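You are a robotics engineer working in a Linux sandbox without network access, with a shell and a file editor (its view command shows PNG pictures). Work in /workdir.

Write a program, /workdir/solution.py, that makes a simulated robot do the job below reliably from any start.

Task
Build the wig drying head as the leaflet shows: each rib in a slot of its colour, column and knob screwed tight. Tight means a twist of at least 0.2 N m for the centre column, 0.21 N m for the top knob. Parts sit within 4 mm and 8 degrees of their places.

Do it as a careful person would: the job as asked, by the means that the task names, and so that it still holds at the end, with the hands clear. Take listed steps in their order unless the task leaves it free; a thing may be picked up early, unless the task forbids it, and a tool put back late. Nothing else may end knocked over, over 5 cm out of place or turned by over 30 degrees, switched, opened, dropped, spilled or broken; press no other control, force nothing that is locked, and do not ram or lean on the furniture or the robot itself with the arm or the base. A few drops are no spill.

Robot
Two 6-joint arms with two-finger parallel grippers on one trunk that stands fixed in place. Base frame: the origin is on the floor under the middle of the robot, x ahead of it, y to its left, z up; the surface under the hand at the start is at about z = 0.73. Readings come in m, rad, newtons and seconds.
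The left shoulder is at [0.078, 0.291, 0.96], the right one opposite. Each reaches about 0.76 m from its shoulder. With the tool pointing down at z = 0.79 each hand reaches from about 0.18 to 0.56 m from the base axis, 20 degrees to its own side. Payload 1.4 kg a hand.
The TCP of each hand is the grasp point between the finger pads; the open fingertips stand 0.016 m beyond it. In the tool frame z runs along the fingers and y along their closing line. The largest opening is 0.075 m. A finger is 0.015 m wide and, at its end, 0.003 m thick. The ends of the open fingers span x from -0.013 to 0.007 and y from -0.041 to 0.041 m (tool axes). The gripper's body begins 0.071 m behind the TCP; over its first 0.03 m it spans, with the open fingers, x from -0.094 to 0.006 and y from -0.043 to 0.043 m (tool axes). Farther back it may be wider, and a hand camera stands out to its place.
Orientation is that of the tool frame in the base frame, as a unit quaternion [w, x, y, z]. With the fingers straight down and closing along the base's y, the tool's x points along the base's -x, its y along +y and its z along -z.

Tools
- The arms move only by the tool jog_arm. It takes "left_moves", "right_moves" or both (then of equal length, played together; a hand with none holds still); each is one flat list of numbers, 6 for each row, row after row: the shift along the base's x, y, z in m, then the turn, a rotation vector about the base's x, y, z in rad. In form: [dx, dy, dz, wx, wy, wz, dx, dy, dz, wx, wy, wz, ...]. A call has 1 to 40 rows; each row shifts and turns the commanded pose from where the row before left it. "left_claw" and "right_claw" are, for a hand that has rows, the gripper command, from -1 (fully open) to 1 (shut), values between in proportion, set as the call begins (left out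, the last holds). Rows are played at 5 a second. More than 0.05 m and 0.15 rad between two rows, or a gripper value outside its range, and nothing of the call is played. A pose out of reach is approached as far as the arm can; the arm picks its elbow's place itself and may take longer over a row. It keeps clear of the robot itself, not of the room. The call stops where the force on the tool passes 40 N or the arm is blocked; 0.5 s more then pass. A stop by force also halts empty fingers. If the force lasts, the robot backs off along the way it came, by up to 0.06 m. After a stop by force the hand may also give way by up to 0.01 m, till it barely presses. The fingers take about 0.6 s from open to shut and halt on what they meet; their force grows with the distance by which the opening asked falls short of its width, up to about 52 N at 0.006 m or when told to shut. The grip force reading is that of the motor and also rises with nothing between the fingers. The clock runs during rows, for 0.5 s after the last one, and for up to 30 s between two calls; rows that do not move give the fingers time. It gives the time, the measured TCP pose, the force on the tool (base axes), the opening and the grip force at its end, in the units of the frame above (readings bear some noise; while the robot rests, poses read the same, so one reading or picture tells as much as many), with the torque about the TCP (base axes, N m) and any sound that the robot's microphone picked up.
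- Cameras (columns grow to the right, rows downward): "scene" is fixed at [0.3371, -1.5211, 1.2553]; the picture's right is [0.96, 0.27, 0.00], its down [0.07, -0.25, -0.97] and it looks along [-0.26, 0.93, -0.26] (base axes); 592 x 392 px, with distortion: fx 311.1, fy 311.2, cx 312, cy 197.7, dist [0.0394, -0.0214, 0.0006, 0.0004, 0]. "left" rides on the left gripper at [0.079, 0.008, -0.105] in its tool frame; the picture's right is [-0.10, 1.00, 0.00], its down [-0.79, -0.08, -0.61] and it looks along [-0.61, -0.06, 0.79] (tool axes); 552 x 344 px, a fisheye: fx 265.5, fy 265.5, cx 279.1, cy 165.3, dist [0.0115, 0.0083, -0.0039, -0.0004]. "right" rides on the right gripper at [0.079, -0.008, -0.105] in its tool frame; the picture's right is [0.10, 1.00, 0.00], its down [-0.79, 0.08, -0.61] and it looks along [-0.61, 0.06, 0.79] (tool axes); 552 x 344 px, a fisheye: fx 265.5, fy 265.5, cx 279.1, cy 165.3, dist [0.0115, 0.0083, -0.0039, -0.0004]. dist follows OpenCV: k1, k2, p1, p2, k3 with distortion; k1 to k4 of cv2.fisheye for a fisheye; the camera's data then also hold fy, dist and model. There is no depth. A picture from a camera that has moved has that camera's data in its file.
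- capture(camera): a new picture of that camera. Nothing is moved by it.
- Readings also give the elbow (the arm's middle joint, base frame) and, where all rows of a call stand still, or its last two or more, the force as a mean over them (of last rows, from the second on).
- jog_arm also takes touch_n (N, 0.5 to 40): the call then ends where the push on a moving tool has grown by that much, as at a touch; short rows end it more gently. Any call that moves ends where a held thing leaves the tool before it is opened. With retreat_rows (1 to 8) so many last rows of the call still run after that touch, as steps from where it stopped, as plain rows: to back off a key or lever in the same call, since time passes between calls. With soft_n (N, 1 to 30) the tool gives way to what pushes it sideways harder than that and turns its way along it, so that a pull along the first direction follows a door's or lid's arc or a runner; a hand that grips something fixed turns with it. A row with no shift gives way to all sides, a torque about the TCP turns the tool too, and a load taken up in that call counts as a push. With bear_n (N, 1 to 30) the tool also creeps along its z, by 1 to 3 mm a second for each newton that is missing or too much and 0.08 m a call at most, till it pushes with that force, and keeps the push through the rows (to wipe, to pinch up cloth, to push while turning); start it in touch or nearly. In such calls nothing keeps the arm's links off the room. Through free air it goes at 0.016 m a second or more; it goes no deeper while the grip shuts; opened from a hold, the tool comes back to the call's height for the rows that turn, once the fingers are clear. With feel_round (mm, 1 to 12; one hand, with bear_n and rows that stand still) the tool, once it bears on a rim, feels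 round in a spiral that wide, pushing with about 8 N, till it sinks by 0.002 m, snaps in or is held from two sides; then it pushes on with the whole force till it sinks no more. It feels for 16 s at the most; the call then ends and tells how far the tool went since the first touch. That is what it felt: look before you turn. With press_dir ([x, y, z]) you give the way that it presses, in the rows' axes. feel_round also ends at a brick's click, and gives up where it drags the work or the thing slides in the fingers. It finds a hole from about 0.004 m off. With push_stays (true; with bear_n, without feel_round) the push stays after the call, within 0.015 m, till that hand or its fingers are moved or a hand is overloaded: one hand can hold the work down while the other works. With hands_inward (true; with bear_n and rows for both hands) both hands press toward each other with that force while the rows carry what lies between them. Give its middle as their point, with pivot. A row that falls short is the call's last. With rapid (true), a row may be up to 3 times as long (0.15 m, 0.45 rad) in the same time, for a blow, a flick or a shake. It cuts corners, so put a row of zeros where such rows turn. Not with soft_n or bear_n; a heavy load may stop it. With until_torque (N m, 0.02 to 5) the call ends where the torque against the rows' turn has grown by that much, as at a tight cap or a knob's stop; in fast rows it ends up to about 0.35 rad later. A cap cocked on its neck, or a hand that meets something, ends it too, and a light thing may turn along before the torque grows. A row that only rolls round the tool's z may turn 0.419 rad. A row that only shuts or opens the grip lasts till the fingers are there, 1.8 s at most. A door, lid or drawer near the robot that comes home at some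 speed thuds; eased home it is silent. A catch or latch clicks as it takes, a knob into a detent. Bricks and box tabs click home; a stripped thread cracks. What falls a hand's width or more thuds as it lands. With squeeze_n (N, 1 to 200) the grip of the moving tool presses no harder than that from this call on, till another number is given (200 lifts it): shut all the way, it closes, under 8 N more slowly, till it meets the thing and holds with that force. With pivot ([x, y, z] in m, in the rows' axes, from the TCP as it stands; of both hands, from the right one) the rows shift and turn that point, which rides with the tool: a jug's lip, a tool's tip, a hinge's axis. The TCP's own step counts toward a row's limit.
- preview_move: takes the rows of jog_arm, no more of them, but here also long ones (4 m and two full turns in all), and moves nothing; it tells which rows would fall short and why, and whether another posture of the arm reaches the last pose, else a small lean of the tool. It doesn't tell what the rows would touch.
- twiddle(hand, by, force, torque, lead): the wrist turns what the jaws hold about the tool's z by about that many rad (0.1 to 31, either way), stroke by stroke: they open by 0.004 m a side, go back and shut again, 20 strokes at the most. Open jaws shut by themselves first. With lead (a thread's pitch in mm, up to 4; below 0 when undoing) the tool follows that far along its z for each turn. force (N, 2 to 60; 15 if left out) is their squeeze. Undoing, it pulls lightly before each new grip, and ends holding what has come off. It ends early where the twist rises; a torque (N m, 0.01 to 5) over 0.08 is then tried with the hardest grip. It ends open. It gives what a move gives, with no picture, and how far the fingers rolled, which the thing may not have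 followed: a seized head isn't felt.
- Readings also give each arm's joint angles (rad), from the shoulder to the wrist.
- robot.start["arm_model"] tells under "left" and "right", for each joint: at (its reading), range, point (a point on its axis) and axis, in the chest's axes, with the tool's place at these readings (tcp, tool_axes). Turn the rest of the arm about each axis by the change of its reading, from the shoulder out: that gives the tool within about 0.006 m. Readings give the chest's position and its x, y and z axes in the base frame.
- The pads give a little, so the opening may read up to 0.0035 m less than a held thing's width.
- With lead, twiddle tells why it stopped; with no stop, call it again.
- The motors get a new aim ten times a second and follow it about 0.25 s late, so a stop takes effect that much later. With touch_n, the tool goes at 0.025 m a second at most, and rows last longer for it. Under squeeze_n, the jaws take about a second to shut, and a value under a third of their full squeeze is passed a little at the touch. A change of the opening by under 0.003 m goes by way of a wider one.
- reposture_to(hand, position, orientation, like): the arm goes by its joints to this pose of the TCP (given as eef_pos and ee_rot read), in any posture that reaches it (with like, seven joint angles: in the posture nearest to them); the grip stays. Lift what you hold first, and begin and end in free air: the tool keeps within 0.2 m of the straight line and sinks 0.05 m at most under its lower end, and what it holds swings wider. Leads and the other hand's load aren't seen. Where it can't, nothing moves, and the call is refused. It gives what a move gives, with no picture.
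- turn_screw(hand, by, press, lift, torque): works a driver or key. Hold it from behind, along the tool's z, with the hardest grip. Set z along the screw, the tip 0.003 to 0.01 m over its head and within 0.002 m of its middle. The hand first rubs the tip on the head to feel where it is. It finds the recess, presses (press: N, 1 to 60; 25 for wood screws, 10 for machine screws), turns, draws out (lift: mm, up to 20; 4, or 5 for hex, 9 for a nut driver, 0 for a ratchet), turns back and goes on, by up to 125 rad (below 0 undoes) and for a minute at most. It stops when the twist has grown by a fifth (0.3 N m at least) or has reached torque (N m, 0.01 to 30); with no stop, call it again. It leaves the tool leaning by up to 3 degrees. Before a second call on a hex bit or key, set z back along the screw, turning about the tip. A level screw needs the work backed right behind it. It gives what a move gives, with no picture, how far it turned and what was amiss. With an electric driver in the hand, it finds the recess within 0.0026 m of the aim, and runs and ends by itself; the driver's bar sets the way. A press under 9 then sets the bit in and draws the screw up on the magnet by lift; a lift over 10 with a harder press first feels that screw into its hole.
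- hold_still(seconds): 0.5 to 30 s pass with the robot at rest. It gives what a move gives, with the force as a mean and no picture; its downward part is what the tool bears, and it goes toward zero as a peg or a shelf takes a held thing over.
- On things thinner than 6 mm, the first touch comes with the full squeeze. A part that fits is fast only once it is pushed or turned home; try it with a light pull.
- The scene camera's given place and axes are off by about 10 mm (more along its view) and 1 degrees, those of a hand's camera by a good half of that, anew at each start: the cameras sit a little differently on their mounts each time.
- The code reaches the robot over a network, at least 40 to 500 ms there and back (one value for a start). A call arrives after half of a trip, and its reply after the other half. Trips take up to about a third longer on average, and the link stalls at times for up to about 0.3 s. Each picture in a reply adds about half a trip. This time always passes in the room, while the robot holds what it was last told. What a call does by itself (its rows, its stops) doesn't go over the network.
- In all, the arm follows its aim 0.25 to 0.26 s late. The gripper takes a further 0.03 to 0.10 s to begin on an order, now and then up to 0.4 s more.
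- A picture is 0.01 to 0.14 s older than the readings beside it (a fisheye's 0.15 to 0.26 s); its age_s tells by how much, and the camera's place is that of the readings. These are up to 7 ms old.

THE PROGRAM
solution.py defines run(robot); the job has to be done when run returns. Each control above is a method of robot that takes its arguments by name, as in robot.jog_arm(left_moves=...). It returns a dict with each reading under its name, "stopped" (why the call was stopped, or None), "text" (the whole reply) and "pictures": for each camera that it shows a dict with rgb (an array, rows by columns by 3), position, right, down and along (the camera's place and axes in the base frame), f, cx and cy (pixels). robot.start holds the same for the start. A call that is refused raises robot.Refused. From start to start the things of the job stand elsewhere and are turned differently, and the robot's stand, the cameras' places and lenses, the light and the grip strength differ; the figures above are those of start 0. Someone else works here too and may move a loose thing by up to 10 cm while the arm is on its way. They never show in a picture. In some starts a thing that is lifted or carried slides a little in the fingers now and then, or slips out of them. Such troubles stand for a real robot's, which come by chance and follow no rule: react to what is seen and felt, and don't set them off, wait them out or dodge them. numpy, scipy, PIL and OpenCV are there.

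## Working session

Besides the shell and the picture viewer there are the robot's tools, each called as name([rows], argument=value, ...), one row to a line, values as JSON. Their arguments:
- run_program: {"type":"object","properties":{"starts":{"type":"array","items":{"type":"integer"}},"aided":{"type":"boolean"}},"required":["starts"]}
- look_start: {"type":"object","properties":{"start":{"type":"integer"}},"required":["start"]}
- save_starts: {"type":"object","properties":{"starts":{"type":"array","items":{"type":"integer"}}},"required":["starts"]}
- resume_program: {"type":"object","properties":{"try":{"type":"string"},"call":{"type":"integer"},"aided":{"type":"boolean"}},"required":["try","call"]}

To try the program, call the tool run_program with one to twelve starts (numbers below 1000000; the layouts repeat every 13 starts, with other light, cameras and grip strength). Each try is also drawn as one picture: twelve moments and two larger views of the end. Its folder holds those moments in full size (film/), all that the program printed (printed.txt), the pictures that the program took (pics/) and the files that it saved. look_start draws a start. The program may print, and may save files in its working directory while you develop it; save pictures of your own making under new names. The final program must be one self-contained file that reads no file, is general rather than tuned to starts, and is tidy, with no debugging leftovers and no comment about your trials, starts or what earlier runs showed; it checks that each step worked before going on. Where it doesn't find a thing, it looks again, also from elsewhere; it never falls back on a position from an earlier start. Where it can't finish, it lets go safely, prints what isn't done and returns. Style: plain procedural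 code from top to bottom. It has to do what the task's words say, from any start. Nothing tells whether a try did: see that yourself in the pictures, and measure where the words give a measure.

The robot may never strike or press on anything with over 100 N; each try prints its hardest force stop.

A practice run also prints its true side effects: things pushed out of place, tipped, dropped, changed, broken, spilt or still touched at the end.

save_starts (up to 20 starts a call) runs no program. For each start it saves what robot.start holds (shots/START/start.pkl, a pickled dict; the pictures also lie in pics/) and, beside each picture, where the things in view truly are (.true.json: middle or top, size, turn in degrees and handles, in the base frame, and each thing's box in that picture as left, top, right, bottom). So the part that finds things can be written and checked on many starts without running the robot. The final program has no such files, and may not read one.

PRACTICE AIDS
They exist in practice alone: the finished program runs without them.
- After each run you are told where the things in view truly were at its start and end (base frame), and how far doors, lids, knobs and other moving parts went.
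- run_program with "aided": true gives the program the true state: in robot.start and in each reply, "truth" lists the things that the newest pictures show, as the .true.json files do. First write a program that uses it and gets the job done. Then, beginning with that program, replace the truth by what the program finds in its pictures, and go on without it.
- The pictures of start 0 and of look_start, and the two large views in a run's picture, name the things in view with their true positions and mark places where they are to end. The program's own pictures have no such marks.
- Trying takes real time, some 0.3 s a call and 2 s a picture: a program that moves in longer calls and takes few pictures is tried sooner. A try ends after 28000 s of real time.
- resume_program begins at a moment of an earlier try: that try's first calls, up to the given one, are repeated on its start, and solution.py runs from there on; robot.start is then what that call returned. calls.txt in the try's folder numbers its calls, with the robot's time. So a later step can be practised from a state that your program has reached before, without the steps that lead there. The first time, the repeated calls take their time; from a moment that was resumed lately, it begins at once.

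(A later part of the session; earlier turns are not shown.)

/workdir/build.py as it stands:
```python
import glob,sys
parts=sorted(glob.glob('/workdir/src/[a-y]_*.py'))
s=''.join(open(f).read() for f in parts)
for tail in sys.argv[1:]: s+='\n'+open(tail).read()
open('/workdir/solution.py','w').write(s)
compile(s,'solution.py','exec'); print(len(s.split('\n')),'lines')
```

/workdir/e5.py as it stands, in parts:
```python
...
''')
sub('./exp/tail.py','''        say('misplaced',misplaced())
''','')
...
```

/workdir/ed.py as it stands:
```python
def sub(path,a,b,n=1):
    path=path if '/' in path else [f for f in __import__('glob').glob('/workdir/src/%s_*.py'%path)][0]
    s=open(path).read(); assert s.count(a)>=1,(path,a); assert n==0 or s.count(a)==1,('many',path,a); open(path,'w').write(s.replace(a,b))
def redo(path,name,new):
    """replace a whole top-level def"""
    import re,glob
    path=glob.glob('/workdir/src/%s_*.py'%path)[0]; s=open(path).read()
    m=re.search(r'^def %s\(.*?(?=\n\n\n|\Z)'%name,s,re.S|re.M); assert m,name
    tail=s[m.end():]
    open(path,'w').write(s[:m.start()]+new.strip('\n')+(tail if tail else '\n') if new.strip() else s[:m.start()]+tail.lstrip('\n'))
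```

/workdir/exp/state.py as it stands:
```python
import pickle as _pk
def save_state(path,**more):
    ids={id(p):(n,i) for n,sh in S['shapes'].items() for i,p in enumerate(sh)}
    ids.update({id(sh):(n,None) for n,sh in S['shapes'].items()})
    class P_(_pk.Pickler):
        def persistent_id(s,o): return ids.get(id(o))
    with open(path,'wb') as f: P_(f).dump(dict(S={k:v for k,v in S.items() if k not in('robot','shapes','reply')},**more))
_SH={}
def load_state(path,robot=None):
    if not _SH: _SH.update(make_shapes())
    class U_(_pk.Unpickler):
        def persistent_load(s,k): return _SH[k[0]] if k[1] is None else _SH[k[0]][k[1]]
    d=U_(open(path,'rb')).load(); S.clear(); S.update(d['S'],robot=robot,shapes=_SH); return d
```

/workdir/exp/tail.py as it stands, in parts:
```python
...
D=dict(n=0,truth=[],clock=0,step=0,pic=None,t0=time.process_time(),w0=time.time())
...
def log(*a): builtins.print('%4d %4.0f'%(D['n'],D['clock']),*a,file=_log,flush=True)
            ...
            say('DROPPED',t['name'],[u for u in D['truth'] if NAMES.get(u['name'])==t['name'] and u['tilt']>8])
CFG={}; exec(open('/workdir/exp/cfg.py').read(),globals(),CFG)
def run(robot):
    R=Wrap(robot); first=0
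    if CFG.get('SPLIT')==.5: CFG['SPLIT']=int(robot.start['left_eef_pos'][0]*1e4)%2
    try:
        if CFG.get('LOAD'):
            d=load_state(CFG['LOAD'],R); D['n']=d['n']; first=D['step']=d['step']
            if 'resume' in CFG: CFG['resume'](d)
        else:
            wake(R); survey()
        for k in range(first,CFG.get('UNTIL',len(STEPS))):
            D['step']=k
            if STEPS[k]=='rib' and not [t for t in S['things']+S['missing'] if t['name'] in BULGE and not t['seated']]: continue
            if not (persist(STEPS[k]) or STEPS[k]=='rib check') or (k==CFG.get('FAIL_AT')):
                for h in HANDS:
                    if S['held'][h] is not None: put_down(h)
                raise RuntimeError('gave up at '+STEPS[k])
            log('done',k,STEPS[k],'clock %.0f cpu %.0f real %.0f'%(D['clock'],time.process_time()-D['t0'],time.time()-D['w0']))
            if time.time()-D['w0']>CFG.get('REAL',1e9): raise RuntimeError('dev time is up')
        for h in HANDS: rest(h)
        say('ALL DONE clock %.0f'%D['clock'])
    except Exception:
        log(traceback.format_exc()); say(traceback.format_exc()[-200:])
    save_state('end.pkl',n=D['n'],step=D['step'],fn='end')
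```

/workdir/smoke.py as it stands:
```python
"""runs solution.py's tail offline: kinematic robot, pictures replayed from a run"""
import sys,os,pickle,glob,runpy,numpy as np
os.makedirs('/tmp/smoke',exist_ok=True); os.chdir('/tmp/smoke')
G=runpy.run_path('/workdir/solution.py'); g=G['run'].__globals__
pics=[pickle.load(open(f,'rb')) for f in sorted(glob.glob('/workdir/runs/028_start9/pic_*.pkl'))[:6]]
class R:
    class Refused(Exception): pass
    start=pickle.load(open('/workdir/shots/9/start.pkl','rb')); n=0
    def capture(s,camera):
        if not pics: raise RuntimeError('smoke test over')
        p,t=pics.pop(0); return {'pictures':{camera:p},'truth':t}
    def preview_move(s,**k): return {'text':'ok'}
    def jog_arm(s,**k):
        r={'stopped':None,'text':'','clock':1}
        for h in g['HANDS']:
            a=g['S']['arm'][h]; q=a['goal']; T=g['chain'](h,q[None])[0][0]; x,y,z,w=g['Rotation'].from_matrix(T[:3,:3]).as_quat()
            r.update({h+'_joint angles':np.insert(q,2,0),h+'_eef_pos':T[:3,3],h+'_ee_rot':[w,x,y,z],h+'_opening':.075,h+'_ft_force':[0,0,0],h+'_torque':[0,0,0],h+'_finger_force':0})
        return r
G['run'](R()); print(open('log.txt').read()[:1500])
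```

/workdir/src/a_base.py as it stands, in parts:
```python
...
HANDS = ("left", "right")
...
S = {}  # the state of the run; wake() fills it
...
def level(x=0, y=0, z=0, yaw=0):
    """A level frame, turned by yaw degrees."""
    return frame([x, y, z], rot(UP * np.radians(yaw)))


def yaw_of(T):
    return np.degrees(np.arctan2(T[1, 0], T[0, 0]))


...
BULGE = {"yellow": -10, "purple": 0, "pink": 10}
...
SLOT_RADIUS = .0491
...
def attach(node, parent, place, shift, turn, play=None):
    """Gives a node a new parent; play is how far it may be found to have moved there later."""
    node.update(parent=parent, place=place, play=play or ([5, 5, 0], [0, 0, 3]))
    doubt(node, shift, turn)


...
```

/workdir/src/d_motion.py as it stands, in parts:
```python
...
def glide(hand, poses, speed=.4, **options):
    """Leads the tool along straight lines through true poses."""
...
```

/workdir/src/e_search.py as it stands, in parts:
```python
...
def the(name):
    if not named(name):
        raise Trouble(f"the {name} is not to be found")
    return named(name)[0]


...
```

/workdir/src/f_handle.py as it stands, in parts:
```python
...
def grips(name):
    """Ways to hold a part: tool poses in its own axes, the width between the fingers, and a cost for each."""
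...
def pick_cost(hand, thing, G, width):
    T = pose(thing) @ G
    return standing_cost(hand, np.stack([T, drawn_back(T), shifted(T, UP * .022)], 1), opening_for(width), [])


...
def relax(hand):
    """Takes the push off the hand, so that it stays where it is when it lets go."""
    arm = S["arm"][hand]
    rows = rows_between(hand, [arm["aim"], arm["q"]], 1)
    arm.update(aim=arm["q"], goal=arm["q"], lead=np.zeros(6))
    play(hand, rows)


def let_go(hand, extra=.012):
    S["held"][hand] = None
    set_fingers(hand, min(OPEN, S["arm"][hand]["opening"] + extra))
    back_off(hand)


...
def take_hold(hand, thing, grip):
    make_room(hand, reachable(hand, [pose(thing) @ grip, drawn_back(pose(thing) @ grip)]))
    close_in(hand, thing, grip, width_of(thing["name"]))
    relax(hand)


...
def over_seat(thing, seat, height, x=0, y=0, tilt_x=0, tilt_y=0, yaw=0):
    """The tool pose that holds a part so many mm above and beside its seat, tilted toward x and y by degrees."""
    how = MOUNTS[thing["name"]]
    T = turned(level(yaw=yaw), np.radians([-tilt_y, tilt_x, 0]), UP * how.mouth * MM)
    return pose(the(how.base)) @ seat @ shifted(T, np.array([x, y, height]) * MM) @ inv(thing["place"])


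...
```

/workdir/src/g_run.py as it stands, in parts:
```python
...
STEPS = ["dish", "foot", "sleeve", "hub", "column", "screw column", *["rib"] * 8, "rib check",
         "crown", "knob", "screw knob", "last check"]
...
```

```bash
cd /workdir && cat > exp/cfg.py <<'EOF'
SPLIT=0
SKIP_RIBS=1
REAL=4200
EOF
python3 build.py exp/tail.py && python3 smoke.py | head -5; cat >> exp/cfg.py <<'EOF'
LOAD='/workdir/runs/037_start132/ck_539.pkl'
EOF
sed -n 695,700p runs/037_start132/log.txt | cut -c1-200; sed -n 536,541p runs/037_start132/calls.txt | cut -c1-160
```

```text
2320 lines
21 ~~~~~~^^^^^
  File "/workdir/smoke.py", line 10, in capture
    if not pics: raise RuntimeError('smoke test over')
                 ^^^^^^^^^^^^^^^^^^^^^^^^^^^^^^^^^^^^^
RuntimeError: smoke test over
 538  975 > check_seat right purple
 539  975 look r fing 95; hold 71 e[-9  1  3]; knob 90 e[-11   0   3]; pink 68 e[-6  2  4]; yell 94 e[-4  1  4]; purp 92 e[-5  1  3]; purp 81 e[-5  1  4]; hub 72 e[-5  1  3]; hold 99 e[-4  6  3]; colu
 539  975 standing [-0.3  0.  -0. ] lean 0.1
 539  975 done 13 rib clock 975 cpu 281 real 2261
 539  975 > install crown
 539  975 > pick right crown
536 973.0 s jog_arm
537 974.0 s jog_arm
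538 975.3 s jog_arm
539 975.4 s capture
540 979.8 s preview_move
541 985.1 s jog_arm
```

resume_program(try="037_start132", call=539, aided=true)

```text
start 132: the program ran to its end; ended at 1855 s after 5291 calls; force stops 0; side effects: none; picture: runs/039_start132/film.png
truly, at the start (base frame, m): iron foot middle [0.483, 0.034, 0.786], turned -93.0 degrees; drip dish middle [0.254, 0.158, 0.739], turned -55.0 degrees; neck sleeve middle [0.2, 0.288, 0.75], turned -57.0 degrees; slotted hub middle [0.473, -0.158, 0.743], turned -56.0 degrees; narrow rib middle [0.365, 0.289, 0.8], turned 27.0 degrees; medium rib middle [0.329, 0.372, 0.8], turned 27.0 degrees; wide rib middle [0.353, 0.334, 0.8], turned 27.0 degrees; medium rib middle [0.389, 0.251, 0.8], turned 27.0 degrees; narrow rib middle [0.653, -0.11, 0.8], turned 42.0 degrees; medium rib middle [0.626, -0.073, 0.8], turned 42.0 degrees; wide rib middle [0.721, -0.17, 0.8], turned 42.0 degrees; medium rib middle [0.687, -0.14, 0.8], turned 42.0 degrees; crown ring middle [0.714, -0.309, 0.736], turned -24.0 degrees; centre column middle [0.542, -0.311, 0.791], turned -22.0 degrees; top knob middle [0.273, 0.465, 0.739], turned -85.0 degrees; rib holder middle [0.362, 0.313, 0.739], turned -63.0 degrees
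truly, at the end (base frame, m): iron foot middle [0.322, 0.037, 0.786], turned -70.0 degrees; drip dish middle [0.322, 0.037, 0.755], turned 86.0 degrees; neck sleeve middle [0.321, 0.038, 0.784], turned 25.0 degrees; slotted hub middle [0.322, 0.037, 0.817], turned -73.0 degrees; narrow rib middle [0.365, 0.289, 0.8], turned 27.0 degrees; medium rib middle [0.329, 0.372, 0.8], turned 27.0 degrees; wide rib middle [0.353, 0.334, 0.8], turned 27.0 degrees; medium rib middle [0.386, 0.257, 0.8], turned 27.0 degrees; narrow rib middle [0.652, -0.109, 0.8], turned 42.0 degrees; medium rib middle [0.625, -0.072, 0.8], turned 42.0 degrees; wide rib middle [0.516, 0.222, 0.732], turned 30.0 degrees; medium rib middle [0.685, -0.14, 0.8], turned 42.0 degrees; crown ring middle [0.714, -0.309, 0.736], turned -24.0 degrees; centre column middle [0.642, 0.055, 0.743], turned -45.0 degrees; top knob middle [0.273, 0.465, 0.739], turned -85.0 degrees; rib holder middle [0.673, -0.121, 0.739], turned -48.0 degrees
 be looked over
3685 the right arm would meet the robot
3724 the right arm would meet the robot
3763 the right arm would meet the robot
3802 the right arm would meet the robot
3841 the left arm would meet the robot
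3880 the left arm would meet the robot
3919 the left arm would meet the robot
3958 the left arm would meet the robot
3997 the right arm would meet the robot
4036 the right arm would meet the robot
4075 the right arm would meet the robot
4114 the right arm would meet the robot
4153 the left arm would meet the robot
4192 the left arm would meet the robot
4231 the left arm would meet the robot
4270 the left arm would meet the robot
4270 the head could not be looked over
4309 the right arm would meet the robot
4348 the right arm would meet the robot
4387 the right arm would meet the robot
4426 the right arm would meet the robot
4465 the left arm would meet the robot
4504 the left arm would meet the robot
4543 the left arm would meet the robot
4582 the left arm would meet the robot
4621 the right arm would meet the robot
4660 the right arm would meet the robot
4699 the right arm would meet the robot
4738 the right arm would meet the robot
4777 the left arm would meet the robot
4816 the left arm would meet the robot
4855 the left arm would meet the robot
4894 the left arm would meet the robot
4894 the head could not be looked over
4933 the right arm would meet the robot
4972 the right arm would meet the robot
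5011 the right arm would meet the robot
5050 the right arm would meet the robot
5089 the left arm would meet the robot
5128 the left arm would meet the robot
5167 the left arm would meet the robot
5206 the left arm would meet the robot
5245 the right arm would meet the robot
5284 the right arm would meet the robot
5323 the right arm would meet the robot
5362 the right arm would meet the robot
5401 the left arm would meet the robot
5440 the left arm would meet the robot
5479 the left arm would meet the robot
5518 the left arm would meet the robot
5518 the head could not be looked over
5557 the left arm would meet the robot
5596 the left arm would meet the robot
5635 the left arm would meet the robot
5674 the left arm would meet the robot
5713 the left arm would meet the robot
5752 the left arm would meet the robot
5791 the left arm would meet the robot
5830 the left arm would meet the robot
5830 Traceback (most recent call last):
  File "solution.py", line 2312, in run
    raise RuntimeError('gave up at '+STEPS[k])
RuntimeError: gave up at crown
```

View /workdir/runs/039_start132/film.png

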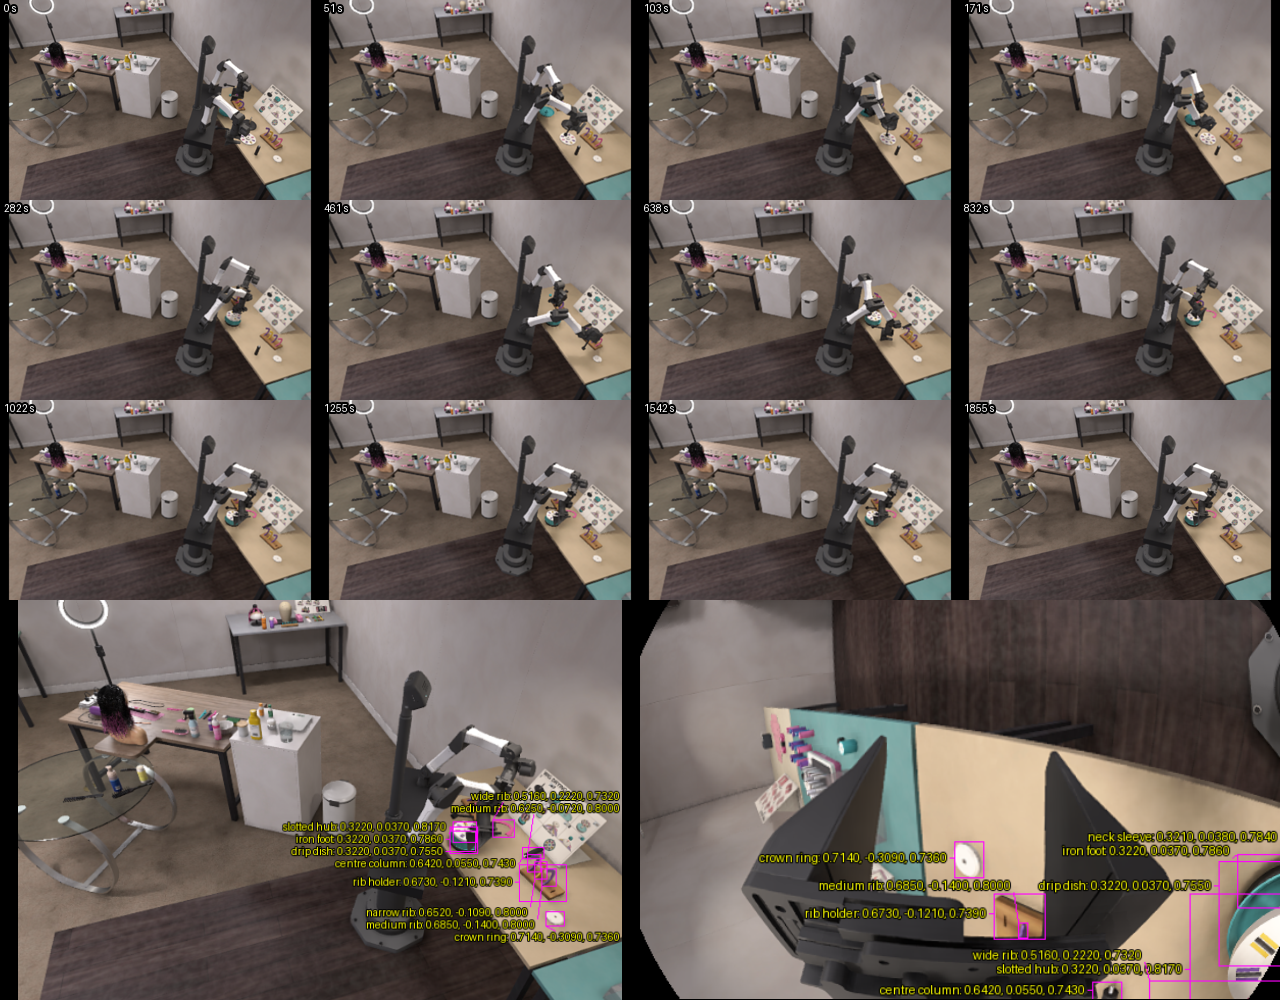

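```bash
cd /workdir; head -30 runs/039_start132/log.txt | cut -c1-260; head -5 runs/039_start132/calls.txt; wc -l runs/039_start132/calls.txt; ls runs/039_start132 | head -20; head -20 runs/039_start132/printed.txt
```

```text
 539    0 > check_head
 539    0 > look_at left
 540    0 PREVIEW (row 2: joint 4 at its end (1 is at the shoulder); short by 0.016 m and 0.052 rad; no clear posture 
 541    0 PREVIEW (row 2: joint 4 at its end (1 is at the shoulder); short by 0.038 m and 0.122 rad; no clear posture 
 542    0 PREVIEW (row 2: joint 4 at its end (1 is at the shoulder); short by 0.039 m and 0.122 rad; no clear posture 
 544  868     jog_arm l 2 [ 391.7  -11.  1056.6] F [-7.8  1.5 -4.1] op 17.0   left joints allow a turn about the tool's z of: [0.873, -3.316]
 544  868 > rest right
 545  868 PREVIEW (row 1: joint 4 at its end (1 is at the shoulder); short by 0.025 m and 0.14 rad; no clear posture r
 546  868 PREVIEW (row 1: joint 4 at its end (1 is at the shoulder); short by 0.025 m and 0.14 rad; no clear posture r
 547  868 PREVIEW (row 1: joint 4 at its end (1 is at the shoulder); short by 0.025 m and 0.14 rad; no clear posture r
 548  868 PREVIEW (row 1: joint 4 at its end (1 is at the shoulder); short by 0.012 m and 0.14 rad; no clear posture r
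 549  868 PREVIEW (row 2: joint 4 at its end (1 is at the shoulder); short by 0.008 m and 0.157 rad; no clear posture 
 550  868 PREVIEW (row 1: joint 4 at its end (1 is at the shoulder); short by 0.013 m and 0.14 rad; no clear posture r
 551  868 PREVIEW (row 2: joint 4 at its end (1 is at the shoulder); short by 0.007 m and 0.14 rad; no clear posture r
 552  868 PREVIEW (row 1: joint 4 at its end (1 is at the shoulder); short by 0.014 m and 0.14 rad; no clear posture r
 553  868 PREVIEW (row 2: joint 4 at its end (1 is at the shoulder); short by 0.007 m and 0.14 rad; no clear posture r
 554  868 PREVIEW (row 2: joint 4 at its end (1 is at the shoulder); short by 0.006 m and 0.14 rad; no clear posture r
 555  868 PREVIEW (row 2: joint 4 at its end (1 is at the shoulder); short by 0.009 m and 0.14 rad; no clear posture r
 556  868 PREVIEW (row 2: joint 4 at its end (1 is at the shoulder); short by 0.008 m and 0.14 rad; no clear posture r
 557  868 PREVIEW (row 1: joint 4 at its end (1 is at the shoulder); short by 0.013 m and 0.122 rad; no clear posture 
 558  868 PREVIEW (row 2: joint 4 at its end (1 is at the shoulder); short by 0.009 m and 0.14 rad; no clear posture r
 559  868 PREVIEW (row 1: joint 4 at its end (1 is at the shoulder); short by 0.014 m and 0.14 rad; no clear posture r
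 560  868 PREVIEW (row 2: joint 4 at its end (1 is at the shoulder); short by 0.008 m and 0.157 rad; no clear posture 
 561  868 PREVIEW (row 2: joint 4 at its end (1 is at the shoulder); short by 0.009 m and 0.14 rad; no clear posture r
 562  868 PREVIEW (row 1: joint 4 at its end (1 is at the shoulder); short by 0.012 m and 0.122 rad; no clear posture 
 563  868 PREVIEW (row 1: joint 4 at its end (1 is at the shoulder); short by 0.025 m and 0.14 rad; no clear posture r
 564  868 PREVIEW (row 1: joint 4 at its end (1 is at the shoulder); short by 0.025 m and 0.14 rad; no clear posture r
 565  868 PREVIEW (row 1: joint 4 at its end (1 is at the shoulder); short by 0.025 m and 0.14 rad; no clear posture r
 565  868 the right arm would meet the robot
 565  868   File "solution.py", line 2260, in g
1 0.3 s preview_move
2 2.3 s jog_arm
3 2.5 s preview_move
4 4.2 s jog_arm
5 4.3 s capture
5830 runs/039_start132/calls.txt
calls.txt
ck_1150.pkl
ck_1774.pkl
ck_2398.pkl
ck_3022.pkl
ck_3646.pkl
ck_4270.pkl
ck_4894.pkl
ck_539.pkl
ck_5518.pkl
ck_5557.pkl
ck_5596.pkl
ck_5635.pkl
ck_5674.pkl
ck_5713.pkl
ck_5752.pkl
ck_5791.pkl
ck_5830.pkl
end.pkl
film
565 the right arm would meet the robot
604 the right arm would meet the robot
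643 the right arm would meet the robot
682 the right arm would meet the robot
721 the left arm would meet the robot
760 the left arm would meet the robot
799 the left arm would meet the robot
838 the left arm would meet the robot
877 the right arm would meet the robot
916 the right arm would meet the robot
955 the right arm would meet the robot
994 the right arm would meet the robot
1033 the left arm would meet the robot
1072 the left arm would meet the robot
1111 the left arm would meet the robot
1150 the left arm would meet the robot
1150 the head could not be looked over
1189 the right arm would meet the robot
1228 the right arm would meet the robot
1267 the right arm would meet the robot
```

```bash
cd /workdir && cat > e6.py <<'EOF'
from ed import *
sub('./exp/tail.py','''CFG={}; exec(''','''def topple(count):
    """dev only: leans some seated ribs, without telling the model"""
    ribs=[t for t in S['things'] if t['name'] in BULGE and t['seated']]; dice=np.random.default_rng(int(D['clock']*10))
    for i in dice.permutation(len(ribs))[:count]:
        rib=ribs[i]; hub, seat = the("hub"), level(yaw=45 * round(yaw_of(rib["place"]) / 45)) @ level(SLOT_RADIUS)
        G, width, _ = grips(rib["name"]); costs = {hand: pick_cost(hand, rib, G, width) for hand in HANDS}
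        hand = min(HANDS, key=lambda h: costs[h].min()); s=dice.choice([-1,1]); log('TOPPLE',round(yaw_of(rib["place"]) / 45)%8,rib['name'],s)
        try:
            take_hold(hand,rib,G[np.argmin(costs[hand])])
            try:
                glide(hand,[over_seat(rib,seat,0,0,0,0,s*6)],.15); relax(hand)
            finally:
                attach(rib, hub, seat, .4, 1, play=(.3, 1)); let_go(hand)
        except Trouble as e: log('topple failed',e)
CFG={}; exec(''')
sub('./exp/tail.py','''            D['step']=k
''','''            D['step']=k
            if STEPS[k] in CFG.get('TOPPLE',{}): topple(CFG['TOPPLE'][STEPS[k]])
''')
EOF
python3 e6.py; cat > exp/cfg.py <<'EOF'
SPLIT=0
SKIP_RIBS=1
REAL=5400
TOPPLE={'rib check':3,'last check':2}
EOF
python3 build.py && timeout 560 python3 fake.py 1 | grep -v "^   [twp]" | tail -12; python3 build.py exp/tail.py && python3 smoke.py | head -5
```

```text
2209 lines
      way 3.7 s 2
1 rib cpu 18.0 sim 36
      way 1.5 s 2
1 rib cpu 15.0 sim 32
1 rib check cpu 6.8 sim 9
1 crown cpu 12.1 sim 34
1 knob cpu 11.4 sim 38
   stroke left [  72 -144] 0
the knob is tight: 0.42 N m
1 screw knob cpu 5.8 sim 115
1 last check cpu 4.5 sim 9
total 1 cpu 215 sim 824 calls 351 looks 140
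2335 lines
21 ~~~~~~^^^^^
  File "/workdir/smoke.py", line 10, in capture
    if not pics: raise RuntimeError('smoke test over')
                 ^^^^^^^^^^^^^^^^^^^^^^^^^^^^^^^^^^^^^
RuntimeError: smoke test over
```

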